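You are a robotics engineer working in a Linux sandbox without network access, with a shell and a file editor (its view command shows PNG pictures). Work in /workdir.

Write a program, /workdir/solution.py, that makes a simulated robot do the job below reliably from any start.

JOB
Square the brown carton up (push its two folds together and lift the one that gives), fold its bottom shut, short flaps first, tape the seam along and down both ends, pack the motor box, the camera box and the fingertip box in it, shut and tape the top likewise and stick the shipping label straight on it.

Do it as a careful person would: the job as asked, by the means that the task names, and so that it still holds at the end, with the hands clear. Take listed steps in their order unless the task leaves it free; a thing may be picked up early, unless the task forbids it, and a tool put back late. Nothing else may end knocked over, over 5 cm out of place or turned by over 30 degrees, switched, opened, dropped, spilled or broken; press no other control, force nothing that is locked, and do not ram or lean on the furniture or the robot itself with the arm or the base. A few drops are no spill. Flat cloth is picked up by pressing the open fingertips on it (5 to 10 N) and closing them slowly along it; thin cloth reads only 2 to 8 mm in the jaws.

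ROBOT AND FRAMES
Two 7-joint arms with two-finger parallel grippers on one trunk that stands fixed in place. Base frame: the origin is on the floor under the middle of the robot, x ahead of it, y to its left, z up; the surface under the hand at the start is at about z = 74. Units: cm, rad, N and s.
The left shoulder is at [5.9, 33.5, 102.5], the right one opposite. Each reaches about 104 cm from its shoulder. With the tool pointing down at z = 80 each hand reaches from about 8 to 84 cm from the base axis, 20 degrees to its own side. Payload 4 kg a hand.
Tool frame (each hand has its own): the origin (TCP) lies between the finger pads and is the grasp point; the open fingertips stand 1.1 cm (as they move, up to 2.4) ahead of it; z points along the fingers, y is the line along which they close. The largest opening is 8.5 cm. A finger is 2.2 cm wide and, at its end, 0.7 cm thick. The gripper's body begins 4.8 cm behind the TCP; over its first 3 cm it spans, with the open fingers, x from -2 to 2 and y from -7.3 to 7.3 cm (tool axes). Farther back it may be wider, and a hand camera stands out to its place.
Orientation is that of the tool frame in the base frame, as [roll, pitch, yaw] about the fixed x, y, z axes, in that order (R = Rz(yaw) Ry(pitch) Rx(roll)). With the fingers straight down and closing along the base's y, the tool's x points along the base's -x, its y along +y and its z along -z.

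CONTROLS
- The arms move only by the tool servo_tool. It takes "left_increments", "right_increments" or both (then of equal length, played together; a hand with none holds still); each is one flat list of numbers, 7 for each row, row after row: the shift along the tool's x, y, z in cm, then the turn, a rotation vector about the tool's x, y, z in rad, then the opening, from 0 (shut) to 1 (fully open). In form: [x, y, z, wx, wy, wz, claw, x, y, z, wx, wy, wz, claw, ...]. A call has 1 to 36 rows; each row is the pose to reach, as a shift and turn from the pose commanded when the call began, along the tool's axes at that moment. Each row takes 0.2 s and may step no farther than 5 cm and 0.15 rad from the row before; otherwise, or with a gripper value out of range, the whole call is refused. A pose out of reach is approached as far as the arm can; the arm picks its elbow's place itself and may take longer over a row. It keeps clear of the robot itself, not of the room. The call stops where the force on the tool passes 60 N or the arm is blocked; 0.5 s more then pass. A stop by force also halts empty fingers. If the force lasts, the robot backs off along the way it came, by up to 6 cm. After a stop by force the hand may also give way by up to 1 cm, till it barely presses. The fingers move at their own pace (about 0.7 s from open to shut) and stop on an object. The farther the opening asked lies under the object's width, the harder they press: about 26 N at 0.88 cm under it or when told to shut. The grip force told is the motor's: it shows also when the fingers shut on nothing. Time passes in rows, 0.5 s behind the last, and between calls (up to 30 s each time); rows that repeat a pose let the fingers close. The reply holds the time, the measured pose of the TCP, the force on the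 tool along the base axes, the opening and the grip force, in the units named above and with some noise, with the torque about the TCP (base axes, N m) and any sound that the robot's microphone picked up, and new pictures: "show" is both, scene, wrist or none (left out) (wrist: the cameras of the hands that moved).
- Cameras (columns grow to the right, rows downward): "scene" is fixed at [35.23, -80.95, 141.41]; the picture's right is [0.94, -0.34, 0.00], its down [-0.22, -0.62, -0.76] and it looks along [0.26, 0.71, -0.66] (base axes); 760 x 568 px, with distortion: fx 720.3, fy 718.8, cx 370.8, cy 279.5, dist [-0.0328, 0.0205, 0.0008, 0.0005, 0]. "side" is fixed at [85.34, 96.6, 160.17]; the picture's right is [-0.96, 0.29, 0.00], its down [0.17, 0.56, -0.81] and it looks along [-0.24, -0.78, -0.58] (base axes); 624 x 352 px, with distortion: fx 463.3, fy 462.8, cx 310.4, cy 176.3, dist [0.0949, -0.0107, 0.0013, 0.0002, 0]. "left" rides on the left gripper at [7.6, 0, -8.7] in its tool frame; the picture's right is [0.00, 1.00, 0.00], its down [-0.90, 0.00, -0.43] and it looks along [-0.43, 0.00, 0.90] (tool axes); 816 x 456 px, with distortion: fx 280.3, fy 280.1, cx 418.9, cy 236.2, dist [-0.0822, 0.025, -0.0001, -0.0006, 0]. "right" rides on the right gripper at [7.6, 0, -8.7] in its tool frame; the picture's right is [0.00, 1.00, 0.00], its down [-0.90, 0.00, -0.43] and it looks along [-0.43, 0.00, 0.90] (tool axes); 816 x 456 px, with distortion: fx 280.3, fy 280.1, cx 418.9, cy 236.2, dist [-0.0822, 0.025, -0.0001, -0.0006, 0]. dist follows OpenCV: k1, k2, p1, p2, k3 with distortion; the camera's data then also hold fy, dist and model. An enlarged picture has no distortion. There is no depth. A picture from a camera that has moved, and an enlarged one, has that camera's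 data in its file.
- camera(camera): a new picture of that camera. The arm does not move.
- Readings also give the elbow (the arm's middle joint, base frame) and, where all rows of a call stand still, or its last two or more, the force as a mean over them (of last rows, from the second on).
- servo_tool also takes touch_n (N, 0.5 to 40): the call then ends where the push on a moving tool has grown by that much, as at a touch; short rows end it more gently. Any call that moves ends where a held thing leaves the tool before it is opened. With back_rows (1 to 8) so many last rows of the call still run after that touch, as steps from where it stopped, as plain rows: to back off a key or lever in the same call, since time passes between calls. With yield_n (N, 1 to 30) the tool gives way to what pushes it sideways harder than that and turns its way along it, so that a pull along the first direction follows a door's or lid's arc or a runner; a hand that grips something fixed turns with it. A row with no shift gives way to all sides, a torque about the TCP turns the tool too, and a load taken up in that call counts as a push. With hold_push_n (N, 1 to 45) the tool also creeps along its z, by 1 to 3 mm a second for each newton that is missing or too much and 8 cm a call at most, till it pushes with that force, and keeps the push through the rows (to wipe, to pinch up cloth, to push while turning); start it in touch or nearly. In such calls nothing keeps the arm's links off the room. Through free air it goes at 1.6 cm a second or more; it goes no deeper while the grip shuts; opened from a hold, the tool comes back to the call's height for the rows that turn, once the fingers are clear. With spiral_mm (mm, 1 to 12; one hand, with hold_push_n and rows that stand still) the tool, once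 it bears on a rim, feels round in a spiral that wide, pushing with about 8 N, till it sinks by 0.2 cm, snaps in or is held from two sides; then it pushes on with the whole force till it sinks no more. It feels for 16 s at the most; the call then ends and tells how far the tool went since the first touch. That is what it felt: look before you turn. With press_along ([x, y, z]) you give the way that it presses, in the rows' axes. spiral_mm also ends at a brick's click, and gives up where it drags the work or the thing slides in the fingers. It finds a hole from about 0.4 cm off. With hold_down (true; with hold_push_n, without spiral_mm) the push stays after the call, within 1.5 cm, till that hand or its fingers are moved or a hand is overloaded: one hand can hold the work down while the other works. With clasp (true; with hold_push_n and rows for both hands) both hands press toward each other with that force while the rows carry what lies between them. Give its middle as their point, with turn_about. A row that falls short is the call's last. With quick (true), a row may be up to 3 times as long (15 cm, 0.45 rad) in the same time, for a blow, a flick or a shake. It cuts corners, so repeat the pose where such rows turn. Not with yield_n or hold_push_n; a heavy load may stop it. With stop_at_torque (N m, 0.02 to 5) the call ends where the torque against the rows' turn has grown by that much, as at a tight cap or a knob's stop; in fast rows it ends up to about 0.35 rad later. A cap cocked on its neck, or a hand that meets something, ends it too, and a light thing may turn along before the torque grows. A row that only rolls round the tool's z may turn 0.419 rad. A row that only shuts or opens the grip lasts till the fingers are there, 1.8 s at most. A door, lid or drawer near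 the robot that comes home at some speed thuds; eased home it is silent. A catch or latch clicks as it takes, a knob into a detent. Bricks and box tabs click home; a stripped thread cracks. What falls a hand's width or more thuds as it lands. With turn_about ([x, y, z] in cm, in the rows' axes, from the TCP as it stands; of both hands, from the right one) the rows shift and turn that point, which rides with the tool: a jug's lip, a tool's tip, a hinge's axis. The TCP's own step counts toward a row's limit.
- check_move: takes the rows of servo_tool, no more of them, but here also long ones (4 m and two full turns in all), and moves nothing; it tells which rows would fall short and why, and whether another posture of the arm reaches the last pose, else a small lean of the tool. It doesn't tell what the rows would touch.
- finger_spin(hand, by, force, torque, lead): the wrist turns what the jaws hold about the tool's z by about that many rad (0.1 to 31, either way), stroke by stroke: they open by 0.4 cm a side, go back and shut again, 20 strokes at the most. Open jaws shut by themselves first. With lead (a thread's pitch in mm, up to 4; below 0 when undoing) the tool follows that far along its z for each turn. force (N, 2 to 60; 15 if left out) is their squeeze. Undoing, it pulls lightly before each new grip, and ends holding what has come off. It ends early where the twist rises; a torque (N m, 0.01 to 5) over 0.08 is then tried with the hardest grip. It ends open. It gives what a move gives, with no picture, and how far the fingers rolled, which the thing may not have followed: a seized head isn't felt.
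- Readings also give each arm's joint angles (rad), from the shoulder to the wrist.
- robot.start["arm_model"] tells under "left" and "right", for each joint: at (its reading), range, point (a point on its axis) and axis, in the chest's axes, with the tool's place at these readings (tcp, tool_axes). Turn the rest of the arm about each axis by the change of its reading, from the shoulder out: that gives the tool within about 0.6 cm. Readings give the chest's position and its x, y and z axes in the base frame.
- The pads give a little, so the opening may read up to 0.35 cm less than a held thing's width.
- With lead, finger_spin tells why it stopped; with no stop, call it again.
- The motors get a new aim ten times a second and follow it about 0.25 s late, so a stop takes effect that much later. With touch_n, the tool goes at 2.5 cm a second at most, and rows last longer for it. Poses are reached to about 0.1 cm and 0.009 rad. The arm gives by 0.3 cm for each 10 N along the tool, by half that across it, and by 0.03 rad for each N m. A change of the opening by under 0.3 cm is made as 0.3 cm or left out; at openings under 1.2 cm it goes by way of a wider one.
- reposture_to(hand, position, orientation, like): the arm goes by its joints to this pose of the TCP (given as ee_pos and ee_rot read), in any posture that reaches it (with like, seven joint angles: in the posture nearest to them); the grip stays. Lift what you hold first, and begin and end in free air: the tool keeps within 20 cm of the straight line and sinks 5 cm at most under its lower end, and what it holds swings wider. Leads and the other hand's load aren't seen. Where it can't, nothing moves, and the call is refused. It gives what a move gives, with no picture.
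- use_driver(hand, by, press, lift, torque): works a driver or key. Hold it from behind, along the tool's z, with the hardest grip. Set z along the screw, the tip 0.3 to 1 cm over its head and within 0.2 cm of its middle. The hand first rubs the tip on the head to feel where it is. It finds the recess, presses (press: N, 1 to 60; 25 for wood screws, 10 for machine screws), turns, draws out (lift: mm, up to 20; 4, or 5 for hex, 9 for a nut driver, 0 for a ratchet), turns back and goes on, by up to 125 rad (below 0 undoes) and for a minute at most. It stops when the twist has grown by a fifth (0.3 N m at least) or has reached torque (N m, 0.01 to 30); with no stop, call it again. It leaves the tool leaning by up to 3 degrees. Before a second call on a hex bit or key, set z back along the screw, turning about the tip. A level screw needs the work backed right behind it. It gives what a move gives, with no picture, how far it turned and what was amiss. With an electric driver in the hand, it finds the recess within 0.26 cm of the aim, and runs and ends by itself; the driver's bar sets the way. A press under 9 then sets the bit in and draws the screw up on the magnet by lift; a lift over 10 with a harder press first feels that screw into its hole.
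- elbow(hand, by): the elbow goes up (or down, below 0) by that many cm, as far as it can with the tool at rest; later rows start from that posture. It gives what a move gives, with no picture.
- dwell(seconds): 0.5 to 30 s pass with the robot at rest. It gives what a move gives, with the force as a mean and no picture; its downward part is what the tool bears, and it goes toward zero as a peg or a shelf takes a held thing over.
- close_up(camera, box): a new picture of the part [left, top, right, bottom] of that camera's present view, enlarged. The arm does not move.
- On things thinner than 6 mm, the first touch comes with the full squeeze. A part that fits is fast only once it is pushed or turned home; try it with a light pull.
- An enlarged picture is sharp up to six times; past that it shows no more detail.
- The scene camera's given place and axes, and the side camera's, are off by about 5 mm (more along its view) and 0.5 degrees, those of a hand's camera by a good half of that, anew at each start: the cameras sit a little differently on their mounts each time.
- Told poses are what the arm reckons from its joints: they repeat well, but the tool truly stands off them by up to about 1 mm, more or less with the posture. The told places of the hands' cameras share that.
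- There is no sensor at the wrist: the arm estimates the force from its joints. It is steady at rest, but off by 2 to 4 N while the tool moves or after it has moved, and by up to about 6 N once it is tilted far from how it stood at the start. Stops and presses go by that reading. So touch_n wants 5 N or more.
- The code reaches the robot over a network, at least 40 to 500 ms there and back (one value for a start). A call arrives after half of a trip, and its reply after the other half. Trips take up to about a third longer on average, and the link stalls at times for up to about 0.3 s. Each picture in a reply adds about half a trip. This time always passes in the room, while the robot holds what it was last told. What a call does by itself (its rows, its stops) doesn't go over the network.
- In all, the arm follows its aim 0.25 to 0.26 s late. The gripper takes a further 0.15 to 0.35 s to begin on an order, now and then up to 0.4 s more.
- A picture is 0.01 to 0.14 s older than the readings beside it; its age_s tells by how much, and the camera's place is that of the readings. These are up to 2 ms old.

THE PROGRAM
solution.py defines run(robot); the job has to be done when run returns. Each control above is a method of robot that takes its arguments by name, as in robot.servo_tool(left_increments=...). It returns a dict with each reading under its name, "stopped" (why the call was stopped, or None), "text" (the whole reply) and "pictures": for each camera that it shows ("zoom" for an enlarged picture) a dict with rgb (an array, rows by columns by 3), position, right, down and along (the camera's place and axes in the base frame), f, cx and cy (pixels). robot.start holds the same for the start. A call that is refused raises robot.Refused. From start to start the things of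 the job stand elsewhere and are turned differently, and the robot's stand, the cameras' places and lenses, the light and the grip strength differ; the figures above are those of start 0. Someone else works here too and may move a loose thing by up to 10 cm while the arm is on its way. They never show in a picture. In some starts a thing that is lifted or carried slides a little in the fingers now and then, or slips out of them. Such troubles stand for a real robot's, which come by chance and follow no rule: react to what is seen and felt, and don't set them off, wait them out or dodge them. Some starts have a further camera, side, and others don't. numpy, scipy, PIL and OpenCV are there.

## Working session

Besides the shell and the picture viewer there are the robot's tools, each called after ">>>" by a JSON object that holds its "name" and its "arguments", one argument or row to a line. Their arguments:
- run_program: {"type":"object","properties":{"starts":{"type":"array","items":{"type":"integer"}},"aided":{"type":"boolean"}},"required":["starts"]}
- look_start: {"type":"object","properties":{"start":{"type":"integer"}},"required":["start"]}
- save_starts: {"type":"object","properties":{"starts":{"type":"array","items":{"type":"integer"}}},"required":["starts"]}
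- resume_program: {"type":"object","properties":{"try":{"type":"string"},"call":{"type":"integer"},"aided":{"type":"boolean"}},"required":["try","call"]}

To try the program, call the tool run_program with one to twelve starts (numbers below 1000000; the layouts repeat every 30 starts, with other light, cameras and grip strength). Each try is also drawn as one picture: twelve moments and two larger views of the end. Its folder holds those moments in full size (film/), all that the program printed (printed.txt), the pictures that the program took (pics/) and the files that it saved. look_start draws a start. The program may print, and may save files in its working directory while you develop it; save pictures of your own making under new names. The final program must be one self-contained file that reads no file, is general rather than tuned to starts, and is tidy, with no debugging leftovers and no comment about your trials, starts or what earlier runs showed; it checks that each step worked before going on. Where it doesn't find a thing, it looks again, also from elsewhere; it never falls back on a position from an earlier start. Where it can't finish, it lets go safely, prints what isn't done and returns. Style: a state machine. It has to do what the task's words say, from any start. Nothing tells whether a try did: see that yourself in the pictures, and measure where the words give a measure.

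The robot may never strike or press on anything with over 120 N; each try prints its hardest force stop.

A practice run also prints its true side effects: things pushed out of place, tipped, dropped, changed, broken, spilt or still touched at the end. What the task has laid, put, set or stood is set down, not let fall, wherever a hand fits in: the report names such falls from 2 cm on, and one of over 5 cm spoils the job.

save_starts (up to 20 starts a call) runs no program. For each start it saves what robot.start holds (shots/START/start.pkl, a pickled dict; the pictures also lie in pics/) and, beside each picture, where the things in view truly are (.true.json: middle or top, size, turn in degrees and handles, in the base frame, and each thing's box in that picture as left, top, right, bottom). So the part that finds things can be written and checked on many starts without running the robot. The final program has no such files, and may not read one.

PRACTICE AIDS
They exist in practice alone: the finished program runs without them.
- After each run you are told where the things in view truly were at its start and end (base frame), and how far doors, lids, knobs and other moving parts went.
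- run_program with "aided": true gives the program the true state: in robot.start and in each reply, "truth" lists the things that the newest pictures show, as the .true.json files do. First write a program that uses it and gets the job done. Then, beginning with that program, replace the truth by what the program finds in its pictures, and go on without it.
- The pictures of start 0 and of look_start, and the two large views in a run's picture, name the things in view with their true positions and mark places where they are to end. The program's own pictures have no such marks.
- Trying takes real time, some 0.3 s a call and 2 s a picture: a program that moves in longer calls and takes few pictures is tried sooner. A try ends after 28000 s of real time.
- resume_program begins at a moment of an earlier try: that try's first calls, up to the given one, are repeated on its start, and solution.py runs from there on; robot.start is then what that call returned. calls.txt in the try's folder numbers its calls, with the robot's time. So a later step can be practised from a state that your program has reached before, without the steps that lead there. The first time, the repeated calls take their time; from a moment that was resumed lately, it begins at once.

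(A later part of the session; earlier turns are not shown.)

```bash
cd /workdir; sed -n 280,345p runs/063_start360/calls.txt | tr '\n' ';'; ls runs/063_start360/pics | tail -30; cat dev/state.py
```

```text
280 686.3 s camera;281 689.2 s reposture_to;282 689.4 s camera;283 692.5 s reposture_to;284 692.6 s camera;285 695.9 s reposture_to;286 698.0 s reposture_to;287 698.1 s camera;288 698.4 s camera;289 707.5 s reposture_to;290 712.0 s reposture_to;291 717.9 s reposture_to;292 719.2 s servo_tool;293 719.4 s camera;294 719.7 s camera;295 721.3 s servo_tool;296 723.4 s servo_tool;297 729.4 s servo_tool;298 731.5 s servo_tool;299 732.8 s servo_tool;300 734.0 s servo_tool;301 735.6 s servo_tool;302 739.2 s reposture_to;303 742.6 s reposture_to;304 742.8 s camera;305 743.1 s camera;306 777.8 s reposture_to;307 781.2 s reposture_to;308 782.1 s servo_tool;309 782.3 s camera;310 782.5 s camera;311 784.1 s servo_tool;312 786.2 s servo_tool;313 792.3 s servo_tool;314 793.5 s servo_tool;315 795.2 s servo_tool;316 797.4 s servo_tool;317 800.8 s reposture_to;318 803.3 s reposture_to;319 806.8 s reposture_to;320 810.1 s reposture_to;321 810.3 s camera;322 810.5 s camera;323 815.1 s reposture_to;324 815.3 s camera;325 841.4 s reposture_to;326 843.7 s reposture_to;327 844.5 s servo_tool;328 844.7 s camera;329 845.0 s camera;330 846.7 s servo_tool;331 848.8 s servo_tool;332 851.2 s servo_tool;333 852.5 s servo_tool;334 854.2 s servo_tool;335 855.8 s servo_tool;336 859.2 s reposture_to;337 860.6 s reposture_to;338 860.8 s camera;339 861.1 s camera;340 864.2 s reposture_to;341 864.3 s camera;342 886.6 s reposture_to;343 888.8 s reposture_to;344 889.7 s servo_tool;345 889.9 s camera;598_left.json
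598_left.png
599_right.json
599_right.png
601_left.json
601_left.png
605_left.json
605_left.png
606_right.json
606_right.png
615_left.json
615_left.png
616_right.json
616_right.png
618_left.json
618_left.png
623_left.json
623_left.png
624_right.json
624_right.png
633_left.json
633_left.png
634_right.json
634_right.png
636_left.json
636_left.png
640_left.json
640_left.png
641_right.json
641_right.png
# offline access to a run: J=job_at(run,call), V=views(run,[pic numbers],job)
import sys; _argv=sys.argv; __name__='m'
exec(open('/workdir/dev/mock.py').read())
def rundir(run): return run if run.startswith('/') else '/workdir/runs/'+run
def load_state(run,call=None):
    fs=sorted(glob.glob(rundir(run)+'/state_*.txt')); f=fs[-1] if call is None else [f for f in fs if int(f.split('_')[-0+[i for i,p in enumerate(f.split('_')) if p.endswith('/state')][0]+1])<=call][-1]
    return eval(re.sub(r'short=([^,]*),',r'left=\1, right=\1,',open(f).read()),{**globals(),'array':lambda x,shape=None,dtype=float:np.array(x,dtype).reshape(shape or np.shape(x)),'float64':np.float64,'nan':np.nan})
def job_at(run,call=None):
    S=load_state(run,call); m=Mock({**S['rig']['reading'],**S['start']}); job=MockJob(m,0,0)
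    job.__dict__.update(S['job']); job.rig.aim,job.rig.load=S['rig']['aim'],S['rig']['load']; job.troubles=Counter(); job.state=S['state']; return job
def picfiles(run): return sorted([f for f in glob.glob(rundir(run)+'/pics/*.png') if re.search('left|right',f)],key=lambda f:int(os.path.basename(f).split('_')[0]))[-len(glob.glob(rundir(run)+'/balls_*.npy')):]
def views(run,nums,job):
    F=picfiles(run); out=[]
    for n in nums:
        f=F[n-1]; hand='left' if 'left' in os.path.basename(f) else 'right'
        v=View(pic(f),np.load(rundir(run)+'/balls_%03d.npy'%n)); v.calibrate(job.mounts[hand],job.gains[hand]); out.append(v)
    return out
def overlay(v,shape,scale=1):
    im=cv2.resize(v.rgb[:,:,::-1].copy(),None,fx=scale,fy=scale)
    for _,solids in shape:
        for o in v.outlines(np.asarray(solids)): cv2.polylines(im,[cv2.convexHull(np.clip(o*scale,-3000,3000).astype(np.int32))],True,(0,255,0),1)
    return im
def bare(run,names,job,opening=0.0):
    """views of a run without saved balls: only the camera's own hand is masked"""
    out=[]
    for n in names:
        f=glob.glob(rundir(run)+'/pics/%03d_*.png'%n)[0]; hand='left' if 'left' in os.path.basename(f) else 'right'; p=pic(f)
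        cam=np.stack([p[k] for k in ('right','down','along')],1); R=cam@np.array([[0,1,0],[-.9,0,-.43],[-.43,0,.9]]); U,_,Vt=np.linalg.svd(R); R=U@Vt
        tcp=np.array(p['position'])-R@CAMERA
        v=View(p,hand_balls(tcp[None],R[None],np.array([opening]))[0]); v.calibrate(job.mounts[hand],job.gains[hand]); v.tcp=Pose(tcp,R,opening); out.append(v)
    return out
```

```bash
cd /workdir; ls runs/063_start360/pics | grep png | awk -F_ '$1>=325 && $1<=375' | tr '\n' ' '; cat tmp/mont.py; cat parts/d_things.py
```

```text
326_left.png 328_right.png 331_left.png 332_right.png 337_left.png 338_right.png 349_left.png 350_right.png 355_left.png 356_right.png 367_left.png 368_right.png 370_left.png 375_left.png import sys,cv2,numpy as np,glob,os
def mont(files,cols=3,w=544,out='tmp/o.png',crop=None):
    ims=[]
    for f in files:
        im=cv2.imread(f)
        if crop: im=im[crop[1]:crop[3],crop[0]:crop[2]]
        im=cv2.resize(im,(w,int(im.shape[0]*w/im.shape[1]))); cv2.putText(im,os.path.basename(f)[:-4],(5,20),0,.6,(0,0,255),2); ims.append(im)
    h=max(i.shape[0] for i in ims); ims=[np.pad(i,((0,h-i.shape[0]),(0,0),(0,0))) for i in ims]
    ims+=[ims[0]*0]*(-len(ims)%cols); cv2.imwrite(out,np.vstack([np.hstack(ims[i:i+cols]) for i in range(0,len(ims),cols)]))
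if __name__=='__main__': mont(sys.argv[1:])


# ------------------------------------------------------------------------------------------------ things

class Carton(namedtuple("Carton", "x y yaw roll skew left right near far sealed")):
    """The carton on the bench. It rolls about u: 0 lying with its bottom to the robot, 90 bottom up, 270 top up.

    skew is the angle between its walls. left and right (the short flaps), near and far are the angles, from straight
    to shut at 90, of the flaps at the end being worked on: the bottom, or the top once the bottom is sealed.
    """

    @property
    def u(self):
        return yawed(self.yaw)[:, 1]

    @property
    def v(self):
        return yawed(self.yaw)[:, 0]

    @property
    def centre(self):
        return np.array([self.x, self.y, self.boards()[0][:4, 2].mean()])

    def at(self, u=0.0, v=0.0, up=0.0):
        return self.centre + self.u * u + self.v * v + Z * up

    def folded(self, short, long):
        return self._replace(left=short, right=short, near=long, far=long)

    def moved_to(self, place):
        return self._replace(x=place[0], y=place[1], yaw=place[2])

    def boards(self):
        """Centres, axes and half sizes of the four walls and eight flaps."""
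        rise = sin(self.skew)
        half_u, half_v, slant = HALF_U - 0.2 * (1 - rise), HALF_V - 0.15 * (1 - rise), Z * rise - Y * cos(self.skew)
        across = Y * rise + Z * cos(self.skew)
        middles = np.array([-slant * half_v, slant * half_v, Y * half_u, -Y * half_u])
        along, outward = np.array([Y, Y, slant, slant]), np.array([-Z, Z, across, -across])
        worked = np.array([*(self.near, self.far)[::-1 if self.sealed else 1], self.left, self.right])
        centres, axes = [middles], [np.stack([np.tile(X, (4, 1)), along, outward], 2)]
        halves = [[(HALF_WALL, half + BOARD / 2 * rise, BOARD / 2) for half in (half_u, half_u, half_v, half_v)]]
        for end, angles in ((-X, np.full(4, 90) if self.sealed else worked), (X, worked if self.sealed else np.zeros(4))):
            c, s = cos(angles)[:, None], sin(angles)[:, None]
            flap = end * c - outward * s
            centres.append(middles + end * np.array([[HALF_WALL], [HALF_WALL], [SHORT_HINGE], [SHORT_HINGE]]) + flap * FLAP / 2)
            axes.append(np.stack([flap, along, outward * c + end * s], 2))
            halves.append([(FLAP / 2, half, BOARD / 2) for half in (LONG_HALF, LONG_HALF, SHORT_HALF, SHORT_HALF)])
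        R = yawed(self.yaw) @ rot(Y, self.roll)
        centres, axes, halves = np.vstack(centres) @ R.T, R @ np.vstack(axes), np.vstack(halves)
        lowest = (centres[:, 2] - (np.abs(axes[:, 2]) * halves).sum(1)).min()
        return centres + [self.x, self.y, TABLE - lowest], axes, halves

    def blocks(self):
        return [Block(*board) for board in zip(*self.boards())]

    def solids(self):
        centres, axes, halves = self.boards()
        return centres[:, None] + (CORNER_SIGNS * halves[:, None]) @ axes.transpose(0, 2, 1)

    def bounds(self):
        """One block round all of it."""
        points = self.solids().reshape(-1, 3) @ yawed(self.yaw)
        return block(yawed(self.yaw) @ (points.min(0) + points.max(0)) / 2, yawed(self.yaw), np.ptp(points, axis=0))

    def shape(self, _eye):
        return [("brown orange", self.solids())]

    def gaps(self, places, blocks):
        """The least gap to the blocks, and the x nearest to the robot, were it to stand at places (n, 3)."""
        centres, axes, halves = self.moved_to((0, 0, 0)).boards()
        mesh = np.array(list(product((-1, 0, 1), np.linspace(-1, 1, 8), (0,))))
        points = (centres[:, None] + (mesh * halves[:, None]) @ axes.transpose(0, 2, 1)).reshape(-1, 3)
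        points = np.array([points @ yawed(yaw).T + [x, y, 0] for x, y, yaw in places])
        return gap_to_blocks(np.concatenate([points, np.full(points.shape[:2] + (1,), 0.4)], 2), blocks), points[..., 0].min(1)


def frame_of(place, level):
    return np.array([place.x, place.y, level + place.up]), yawed(place.yaw) @ rot(Y, place.pitch) @ rot(X, place.roll)


def box_shape(name):
    colours = BOX_COLOUR[name].replace("orange", "orange brown") + " white grey"
    return [(colours, [CORNER_SIGNS * np.array(BOXES[name]) / 2])]


GUN_SHAPE = [("red", [prism(rectangle(12.8, 2.0, *HANDLE[:2]), -1.5, 1.5)]),
             ("orange brown", [prism(disc(5.4, *ROLL), -2.4, 2.4)]),
             ("red", [prism(disc(3.65, *ROLL), 2.4, 2.4)])]
GUN_BACK = GUN_SHAPE[:2] + [("red", [prism(disc(3.65, *ROLL), -2.4, -2.4)]),
                            ("white grey", [prism([(-3.8, 2.2), (6.7, 2.2), (14.9, -4.7), (14.2, -5.8), (-3.8, -3.3)], -2.85, -2.85)])]
# The ways in which things can come to rest: the gun's rise, pitch and roll, and a box's pitch and roll.
GUN_RESTS = [(0, 0, 0), (-0.2, -3, 180), (1.7, -7, 90), (2, -22, -90), (6, 50, -90)]
BOX_RESTS = [(0, 0), (0, 90), (90, 90)]
LABEL_SHAPE = [("white grey", [prism(rectangle(LABEL_LENGTH, LABEL_WIDTH), 0, 0)])]
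FEEDER_RIM = [("dark grey", [prism(rectangle(2.2, 11, 7.2), 0, 0)])]

# For each thing on the bench: the height of its own origin, its shape, and the blocks (centre, size) that cover it.
Kind = namedtuple("Kind", "level shape blocks")
KINDS = {name: Kind(TABLE + size[2] / 2, box_shape(name), [((0, 0, 0), size)]) for name, size in BOXES.items()}
KINDS["gun"] = Kind(GUN_LEVEL, GUN_SHAPE, [((*ROLL, 0), (10.4, 10.4, 5.8)), ((12, -3, 0), (7, 6.5, 5.4)), (HANDLE, (12.8, 2, 3))])
KINDS["label"] = Kind(FEEDER_TOP, LABEL_SHAPE, [((0, 0, 0), (LABEL_LENGTH, LABEL_WIDTH, 0.1))])
KINDS["feeder"] = Kind(FEEDER_TOP, FEEDER_RIM, [((2.9, 0, -3.75), (11.4, 11.8, 7.5))])
KINDS["tape roll"] = Kind(TABLE + 1.25, None, [((0, 0, 0), (10.6, 7, 2.5)), ((0, 0, 0), (7, 10.6, 2.5))])
KINDS["pen pot"] = Kind(TABLE + 5, None, [((0, 0, 0), (8.6, 6, 10)), ((0, 0, 0), (6, 8.6, 10))])


def blocks_of(name, place):
    origin, R = frame_of(place, KINDS[name].level)
    return [block(origin + R @ np.array(centre), R, size) for centre, size in KINDS[name].blocks]


def spot(name, views, hiding=(), raised=0.0, barred=()):
    """Searches the bench for a box, the gun or the label, raised above its usual level; None if it is not seen."""
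    if name == "gun":
        level, yaws = GUN_LEVEL + 2, range(0, 360, 10)
        patches = [("red", 0.5, disc(3.4, *ROLL)), ("orange brown", 0.6, disc(5.4, *ROLL)), ("red", 0.4, rectangle(12, 2, *HANDLE[:2])),
                   ("red white", -0.3, disc(8, *ROLL))]
    elif name == "label":
        level, yaws = FEEDER_TOP, range(-85, 90, 5)
        patches = [("white", 2.6, rectangle(LABEL_LENGTH, LABEL_WIDTH)), ("white", -2.6, rectangle(LABEL_LENGTH + 5, LABEL_WIDTH + 5))]
    else:
        (length, width, height), colour = BOXES[name], BOX_COLOUR[name]
        level, yaws = TABLE + height, range(0, 180, 10)
        patches = [(colour, 2, rectangle(length, width)), (colour + " white", 1, rectangle(length, width)),
                   ("white", 1, rectangle(length, 0.35 * width)), (colour + " white", -2.5, rectangle(length + 3, width + 3)),
                   (colour, -1, rectangle(length, 0.35 * width))]
    score, place = search(views, level + raised, patches, yaws, hiding, barred)
    return place._replace(up=raised) if score > 0.5 else None


def find(name, views, hiding, barred):
    """Like spot, with the thing's outline then fitted to the pictures; the label must have the feeder's rim behind it."""
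    place = spot(name, views, hiding, barred=barred)
    if place is None:
        return None
    match = Match(views, partial(shape_at, name), hiding)
    place = match.fit(place, {"x": 0.8, "y": 0.8, "yaw": 6}, 4)
    if name == "label" and Match(views, partial(shape_at, "feeder"), hiding).agreement(place) < 0.6:
        return None
    return place if match.agreement(place) > 0.58 else None


def gun_shape(origin, R, eye):
    return placed(GUN_SHAPE if (eye - origin) @ R[:, 2] > 0 else GUN_BACK, origin, R)


def shape_at(name, place, eye):
    origin, R = frame_of(place, KINDS[name].level)
    return gun_shape(origin, R, eye) if name == "gun" else placed(KINDS[name].shape, origin, R)


def size_of(name, place):
    """A box's length, width and height as it rests."""
    return np.abs(rot(Y, place.pitch) @ rot(X, place.roll)) @ BOXES[name]


def find_fallen_box(name, views, hiding, raised=0.0, barred=()):
    """A box's place, on whichever side it rests; None if it is not seen."""
    colour, match, fits = BOX_COLOUR[name], Match(views, partial(shape_at, name), hiding), []
    for pitch, roll in BOX_RESTS:
        length, width, height = size_of(name, Place(0, 0, 0, 0, pitch, roll))
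        patches = [(colour, 1, rectangle(length, width)), (colour + " white", 0.5, rectangle(length, width)),
                   (colour + " white", -1, rectangle(length + 7, width + 7))]
        score, place = search(views, TABLE + raised + height, patches, range(0, 180, 10), hiding, barred)
        if score > 0.45:
            place = place._replace(up=raised + (height - BOXES[name][2]) / 2, pitch=pitch, roll=roll)
            fits.append(match.fit(place, {"x": 1, "y": 1, "yaw": 15}, 5, hold=30))
    return max((fit for fit in fits if match.agreement(fit) > 0.7), key=match.tally, default=None)


def find_fallen_gun(views, hiding, raised=0.0):
    """The gun's place, on whichever side it lies: its handle is searched for, and the rest fitted; None if it is not seen."""
    match, coloured, handle = (Match(views, partial(shape_at, "gun"), hiding, voting) for voting in (None, 3, 1))
    handles = []
    for up, pitch, roll in GUN_RESTS:
        origin, R = frame_of(Place(0, 0, 0, raised + up, pitch, roll), GUN_LEVEL)
        patches = [("red", weight, rectangle(12 * cos(pitch), width)) for weight, width in ((1, 2.4), (-1, 7))]
        score, bar = search(views, origin[2] + R[2] @ HANDLE + 1, patches, range(0, 180, 10), hiding)
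        handles += [(score, Place(*(bar[:2] - yawed(yaw)[:2] @ R @ HANDLE), yaw, raised + up, pitch, roll)) for yaw in (bar.yaw, bar.yaw + 180)]
    least = max(0.15, 0.6 * max(score for score, _ in handles))
    guesses = [match.fit(guess, {"x": 1.5, "y": 1.5, "yaw": 6}, 1, hold=100) for score, guess in handles if score > least]
    fits = [match.fit(guess, {"x": 1, "y": 1, "yaw": 5, "up": 1, "pitch": 6, "roll": 10}, 4, hold=60 * len(views))
            for guess in sorted(guesses, key=match.agreement)[-3:]]
    fits = [fit for fit in fits if match.agreement(fit) > 0.72 and min(handle.agreement(fit), coloured.agreement(fit)) > 0.55]
    return max(fits, key=coloured.tally, default=None)


def lies_flat(gun):
    return abs(gun.up) < 1.2 and abs(gun.pitch) < 7 and abs(gun.roll) < 12


def find_bystanders(views):
    """The places of those things on the bench that have no part in the job, as far as they are seen."""
    found = {"tape roll": search(views, TABLE + 2, [("blue", 2.4, disc(5.6)), ("blue", -1.4, disc(3.4)), ("blue white", -1, disc(8))], [0]),
             "pen pot": search(views, TABLE + 1, [("dark", 1, disc(3.8)), ("table", -1, disc(3.8)),
                                                  ("table", 0.7, disc(7)), ("dark", -1.5, disc(7))], [0])}
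    return {name: place for name, (score, place) in found.items() if score > 0.3}


def find_flat_carton(views, hiding):
    size = 2 * (HALF_WALL + FLAP), 2 * (HALF_U + HALF_V)
    _, place = search(views, TABLE + 1, [("brown", 1, rectangle(*size))], range(-80, 90, 10), hiding)
    match = Match(views, Carton.shape, hiding)
    carton = match.fit(Carton(*place[:3], 0, FLAT, 0, 0, 0, 0, False), {"x": 1, "y": 1, "yaw": 4})
    return carton if match.agreement(carton) > 0.85 else None


def find_bench(views):
    """The bench's front edge, and the blocks that stand for the leaflet and for everything round the bench."""
    patches = [("white", 1, rectangle(4, 42, 2)), ("table", 0.5, rectangle(3, 50, -1.5)), ("white", -1, rectangle(3, 50, -1.5)),
               ("table", 0.25, rectangle(4, 5, 2, 23.5)), ("table", 0.25, rectangle(4, 5, 2, -23.5))]
    score, leaflet = search(views, TABLE, patches, range(-21, 22, 3))
    covered = from_above(views, "table", TABLE)[np.abs(GRID_Y - leaflet.y) < 55].mean(0)
    rise = (covered[4:] - covered[:-4])[GRID_X[4:] < leaflet.x - 30]
    if score < 0.6 or rise.max(initial=0) < 0.15:
        return None
    return bench_of(GRID_X[4 + np.argmax(rise > rise.max() / 2)], leaflet)


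Bench = namedtuple("Bench", "front blocks")
MAST = block((-4.5, 0, 125), np.eye(3), (7, 7, 110))


def bench_of(front, leaflet):
    """The leaflet and the wall are kept clear of, and so is what stands behind the leaflet's foot or beside the bench."""
    foot, R = frame_of(leaflet, TABLE)
    low = [((foot[0] + 36, 0), (60, 300)), ((front + 40, foot[1] + 114), (80, 80)), ((front + 40, foot[1] - 106), (80, 80))]
    return Bench(front, [block(foot + R @ [5.4, 0, 13.1], R @ rot(Y, 20), (1.2, 42, 28.4)),
                         block((foot[0] + 52, 0, 120), np.eye(3), (60, 300, 120)), MAST,
                         *(block((*centre, TABLE + 6), np.eye(3), (*size, 13)) for centre, size in low)])


def short_flap_angle(views, carton, side):
    """The angle of a short bottom flap that is too far in for the outline to tell: its free edge stands out against the dark inside."""
    angles, hinge = np.arange(50, 122, 2.0), carton.at(side * HALF_U, up=SHORT_HINGE)
    edges = hinge + (Z * cos(angles)[:, None] - carton.u * side * sin(angles)[:, None]) * FLAP
    points, contrast = (edges[:, None] + carton.v * np.arange(-6, 6.1)[:, None]).reshape(-1, 3), 1
    for view in views:
        aside = np.cross(points - view.position, carton.v)
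        aside *= 0.4 * np.sign(((hinge - points) * aside).sum(1, keepdims=True)) / np.linalg.norm(aside, axis=1, keepdims=True)
        step = view.sample(view.colour("light"), points + aside) - view.sample(view.colour("light"), points - aside)
        contrast = contrast * (0.1 + np.maximum(np.median(np.nan_to_num(step).reshape(len(angles), -1), 1), 0))
    return angles[np.convolve(contrast, [1, 2, 1], "same").argmax()]


def tape_contrasts(views, carton, end=Z):
    """How much warmer the seam's line is than the board beside it: down the right wall, along an end, down the left wall."""
    line = [(-11.45, -2.7), (-11.45, -1.3), *((u, 0.05) for u in (-9, -6, -3, 0, 3, 6, 9)), (11.45, -1.3), (11.45, -2.7)]
    across, contrasts = np.arange(-7, 7.1, 0.25), []
    for u, out in line:
        point = carton.at(u) + end * (SHUT_TOP + out)
        normal = end if out > 0 else carton.u * np.sign(u)
        seen = [view.sample(view.colour("warmth"), point + np.cross(carton.u, end) * across[:, None])
                for view in views if unit(view.position - point) @ normal > 0.15]
        found = [np.median(row[np.abs(across) < 1.6]) - np.median(row[np.abs(across) > 4]) for row in seen if np.isfinite(row).all()]
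        contrasts.append(max(found, key=abs, default=np.nan))
    return np.array(contrasts)


def as_tape_tells(views, carton):
    """The half-taped carton has the same outline on whichever side it lies, so the tape on its walls has to tell."""
    def contrast(guess):
        legs = tape_contrasts(views, guess, yawed(guess.yaw) @ rot(Y, guess.roll) @ -X)[[0, 1, -2, -1]]
        return np.nan_to_num(legs).mean()

    rolled = [carton._replace(roll=roll) for roll in (90, 0, -90)]
    best = max((guess.moved_to((*(guess.centre + carton.bounds().centre - guess.bounds().centre)[:2], guess.yaw)) for guess in rolled), key=contrast)
    return best if contrast(best) > contrast(carton) + 0.15 else carton


def tape_shows(views, carton):
    """Whether the tape shows on both ends and all along the seam; None if the pictures do not tell."""
    contrasts = tape_contrasts(views, carton)
    if (contrasts < 0.17).any():
        return False
    return True if np.isfinite(contrasts[[0, -1]]).all() and np.isnan(contrasts).sum() < 4 else None


def label_on(views, carton):
    """The label's place on the shut carton's top; None if it is not there."""
    top, R = carton.at(up=SHUT_TOP), yawed(carton.yaw)
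    match = Match(views, lambda at, _: placed(LABEL_SHAPE, *frame_of(at, top[2])))
    label = match.fit(Place(*carton.at(v=3.6)[:2], carton.yaw + 90), {"x": 1.5, "y": 1.5, "yaw": 10})
    inside = np.abs((frame_of(label, 0)[0] - top) @ R)[:2] < [HALF_V - LABEL_WIDTH / 2 + 0.5, HALF_U - LABEL_LENGTH / 2]
    return label if inside.all() and match.agreement(label) > 0.8 else None
```

```bash
cd /workdir; P=runs/063_start360/pics; python3 tmp/mont.py $P/349_left.png $P/350_right.png $P/367_left.png $P/368_right.png $P/370_left.png $P/375_left.png; cat dev/harness.py; cat mk.sh
```

```text
# ---- dev harness
import sys, traceback, time
RESUMES = []
_LOG = []
def print(*a):
    _LOG.append(' '.join(str(x) for x in a))
    with open('log.txt', 'a') as f: f.write(_LOG[-1] + '\n')
def _r(x, n=1): return np.round(np.array(x, float), n).tolist()
class Spy:
    def __init__(s, robot, n=0):
        s.r, s.start, s.Refused, s.n, s.truth, s.pics, s.clock = robot, dict(robot.start), robot.Refused, n, {}, 0, 0
        s.job, s.left, s.rng = None, dict(INJECT), np.random.default_rng(int(abs(sum(robot.start['left_ee_pos']) * 1000)) + SALT)
    def inject(s, name, k, r, who):
        for h, held in (s.job.held.items() if s.job and name in ('servo_tool', 'reposture_to') else ()):
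            kind = 'box' if held.name in BOXES else held.name
            if r['stopped'] or not (h + '_increments' in k or k.get('hand') == h) or 'touch_n' in k or s.left.get(kind, 0) < 1 or r[h + '_gripper_width'] > held.width + .3: continue
            state, line = who[-1].split(':')
            if state == 'back_off' or state == 'tape' and int(line) > 23 or kind == 'gun' and (s.job.grip.side or s.job.grip.camera > 0): continue
            if s.rng.random() < {'gun': .085, 'box': .11}[kind]:
                s.left[kind] -= 1
                s.r.servo_tool(**{h + '_increments': [0, 0, 0, 0, 0, 0, .9] * 4}); r = dict(s.r.servo_tool(**{h + '_increments': [0, 0, 0, 0, 0, 0, 0] * 3})); s.n += 2
                r['stopped'] = 'INJECTED: the held thing left the tool'; print('inject', held.name, who[-1], _r(r[h + '_ee_pos'], 0))
        return r
    def __getattr__(s, name):
        def call(**k):
            who = [f.name + ':%d' % (f.lineno - getattr(Job, f.name).__code__.co_firstlineno) for f in traceback.extract_stack() if f.name in _STATES]
            try: r = getattr(s.r, name)(**k)
            except s.Refused as e:
                print('   REFUSED', name, str(e)[:60], k.get('hand'), _r(k.get('like', []), 2)); raise
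            r = s.inject(name, k, r, who)
            s.n += 1; s.clock = r.get('clock', s.clock)
            for t in r.get('truth') or []: s.truth[t['name']] = t
            if 'left_joint angles' in r and name != 'camera':
                with open('q.txt', 'a') as f: f.write(repr((s.n, name, _r(r['left_joint angles'], 3), _r(r['right_joint angles'], 3))) + '\n')
            if name == 'camera':
                s.pics += 1; print('  #%d pic%d %s' % (s.n, s.pics, k['camera']))
            else:
                hs = [h for h in HANDS if h + '_increments' in k or k.get('hand') == h]
                heard = [l for l in r['text'].split('\n') if l.startswith('heard')]
                print('  #%d %.0fs %s %s' % (s.n, r['clock'], who[-1] if who else '', 'S' if name == 'servo_tool' else name[:4]),
                      *['%s%s F%s w%.2f' % (h[0], _r(r[h + '_ee_pos']), _r(r[h + '_force'], 0), r[h + '_gripper_width']) for h in hs],
                      *heard, ('STOP ' + r['stopped'][:150]) if r['stopped'] else '')
            return r
        return call
_STATES = {'survey', 'place_flat', 'open_up', 'square', 'turn', 'fold_short', 'fold_bottom', 'fold_top', 'fetch_gun', 'tape', 'return_gun', 'check_tape',
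           'pack', 'stow', 'take_label', 'lay_label', 'press_label', 'carry', 'pick', 'set_down', 'pull_free', 'back_off', 'let_go', 'watch', 'look_for', 'look_round'}
_STATES = {n for n in _STATES if hasattr(Job, n)}
_MAIN = _STATES - {'carry', 'pick', 'set_down', 'pull_free', 'back_off', 'let_go', 'watch', 'look_for', 'look_round'}
def _short(t): return '%s(%s)' % (type(t).__name__, ' '.join('%.1f' % v for v in (t[:3] if isinstance(t, Place) and not any(t[3:]) else t))) if t is not None else None
def _truth_carton(spy):
    T = spy.truth; out = []
    for n, t in T.items():
        if n.startswith('brown carton ') and 'now' in t: out.append(''.join(w[0] for w in n.split()[2:]) + ':%.0f' % t['now'])
    c = [np.array(T[n]['centre']) for n in ('brown carton', 'brown carton back wall') if n in T]
    return (_r(np.mean(c, 0)) if len(c) == 2 else '?'), _r(T['brown carton']['yaw'] + 90) if 'brown carton' in T else '', ' '.join(sorted(out))
def _hook(job, spy):
    np.set_printoptions(precision=6, threshold=10 ** 6, linewidth=10 ** 6)
    def wrap_state(name):
        f = getattr(job, name)
        def g(*a, **k):
            if sys._getframe(1).f_code.co_name == 'run':
                st = {k_: v for k_, v in job.__dict__.items() if k_ != 'rig' and not callable(v)}
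                st['visits'] = Counter(st['visits']); st['visits'][name] -= 1
                rig = dict(aim=job.rig.aim, load=job.rig.load, reading={k_: v for k_, v in job.rig.reading.items() if k_ not in ('pictures', 'truth', 'text', 'arm_model')})
                open('state_%03d_%s.txt' % (spy.n, name), 'w').write(repr(dict(job=st, rig=rig, n=spy.n, state=name, start={k_: spy.start[k_] for k_ in ('arm_model', 'chest position', 'chest axes')})))
                print('== %s  call %d  t %.0f  cpu %.0f' % (name, spy.n, spy.clock, time.process_time()))
            return f(*a, **k)
        setattr(job, name, g)
    for name in _MAIN: wrap_state(name)
    def after(name, say):
        f = getattr(job, name, None)
        def g(*a, **k):
            spy.truth = {} if name == 'watch' else spy.truth
            try: r = f(*a, **k)
            except Trouble:
                print('  >', name, 'TROUBLE', say(None, *a)); raise
            print('  >', name, say(r, *a)); return r
        if f: setattr(job, name, g)
    names = {'gun': 'red tape gun', 'label': 'shipping label'}
    def seen(r, n, *a):
        t = spy.truth.get(names.get(n, n))
        return '%s %s %s true %s' % (n, r, _short(job.places.get(n) or job.packed.get(n)), t and (_r(t['centre']), t['yaw']))
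    after('watch', lambda r, *a: '%s true %s' % (_short(job.carton), _truth_carton(spy)))
    after('see', seen); after('see_fallen', seen); after('gun_grip_at', lambda r, *a: r and _short(r[0])); after('lies_inside', seen)
    after('station', lambda r, *a: _short(r)); after('measure_grip', lambda r, *a: '%s %s' % (r, _short(job.grip)))
    after('confirm', lambda r, *a: '')
    after('measure_pinch', lambda r, *a: _short(r))
    fit, agree = Match.fit, Match.agreement
    def agreement(m, state):
        a = agree(m, state)
        if sys._getframe(1).f_code.co_name not in ('measure_grip', 'find_fallen_gun', '<genexpr>'): print('  > agreement %.2f %s' % (a, _short(state)))
        return a
    Match.agreement = agreement
    travel = job.rig.travel
    def tr(hand, plan, blocks):
        if len(plan.path) > 1: print('  > plan %s #%d cost %.1f' % (hand, plan.index, plan.cost))
        return travel(hand, plan, blocks)
    job.rig.travel = tr
    for fn in _WATCHED:
        def wrapf(f, fn=fn):
            def g(*a, **k):
                r = f(*a, **k); print('  >', fn, _r(r, 2) if isinstance(r, np.ndarray) else r.front if isinstance(r, Bench) else _short(r) if isinstance(r, tuple) else r); return r
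            return g
        if fn in globals(): globals()[fn] = wrapf(globals()[fn])
    snap = job.snap
    def sn(*a, **k):
        v = snap(*a, **k); np.save('balls_%03d.npy' % spy.pics, v.robot_balls); return v
    job.snap = sn
_WATCHED = ('tape_contrasts', 'label_on', 'find_bench', 'find_flat_carton', 'tape_shows')
def run(robot):
    spy = Spy(robot); state = 'survey'
    RESUME, stop_at = bool(RESUMES), STOP_AT
    if RESUME:
        names = {**globals(), 'array': lambda x, shape=None, dtype=float: np.array(x, dtype).reshape(shape or np.shape(x)), 'float64': np.float64, 'nan': np.nan}
        S, stop_at = min(((eval(text, names), stop) for text, stop in RESUMES), key=lambda e: abs(e[0]['rig']['reading']['clock'] - robot.start['clock'])); spy.n = S['n']; state = S['state']
        spy.start = {**S['rig']['reading'], **S['start']}
    job = spy.job = Job(spy)
    if RESUME:
        job.__dict__.update(S['job']); job.rig.aim, job.rig.load = S['rig']['aim'], S['rig']['load']; job.troubles = Counter()
        job.held = {h: Held(n, 2.2, None) if isinstance(n, str) else n for h, n in job.held.items()}; job.gun_home = job.gun_home or job.places['gun']
        job.places.setdefault('pen pot', Place(job.gun_home.x + 1.4, job.gun_home.y - 17, 0))
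    _hook(job, spy)
    if stop_at:
        def stop(): raise SystemExit
        setattr(job, stop_at, stop)
    try: job.run(state)
    except SystemExit: print('stopped for dev')
    except Exception: print(traceback.format_exc())
    sys.stdout.write('\n'.join([l[:110] for l in _LOG if not l.startswith((' ', '=='))][-5:])[-420:] + '\n')
STOP_AT = None
INJECT, SALT = {}, 0
#!/bin/bash
# ./mk.sh [statefile[:stop] ...]   builds solution.py with the dev harness
cd /workdir; cat parts/[a-z]_*.py dev/harness.py > solution.py
for a in "$@"; do python3 -c "import sys;f,_,s=sys.argv[1].partition(':');print('RESUMES.append(%r)'%((open(f).read(),s),))" $a >> solution.py; done
python3 -m py_compile solution.py && echo built
```

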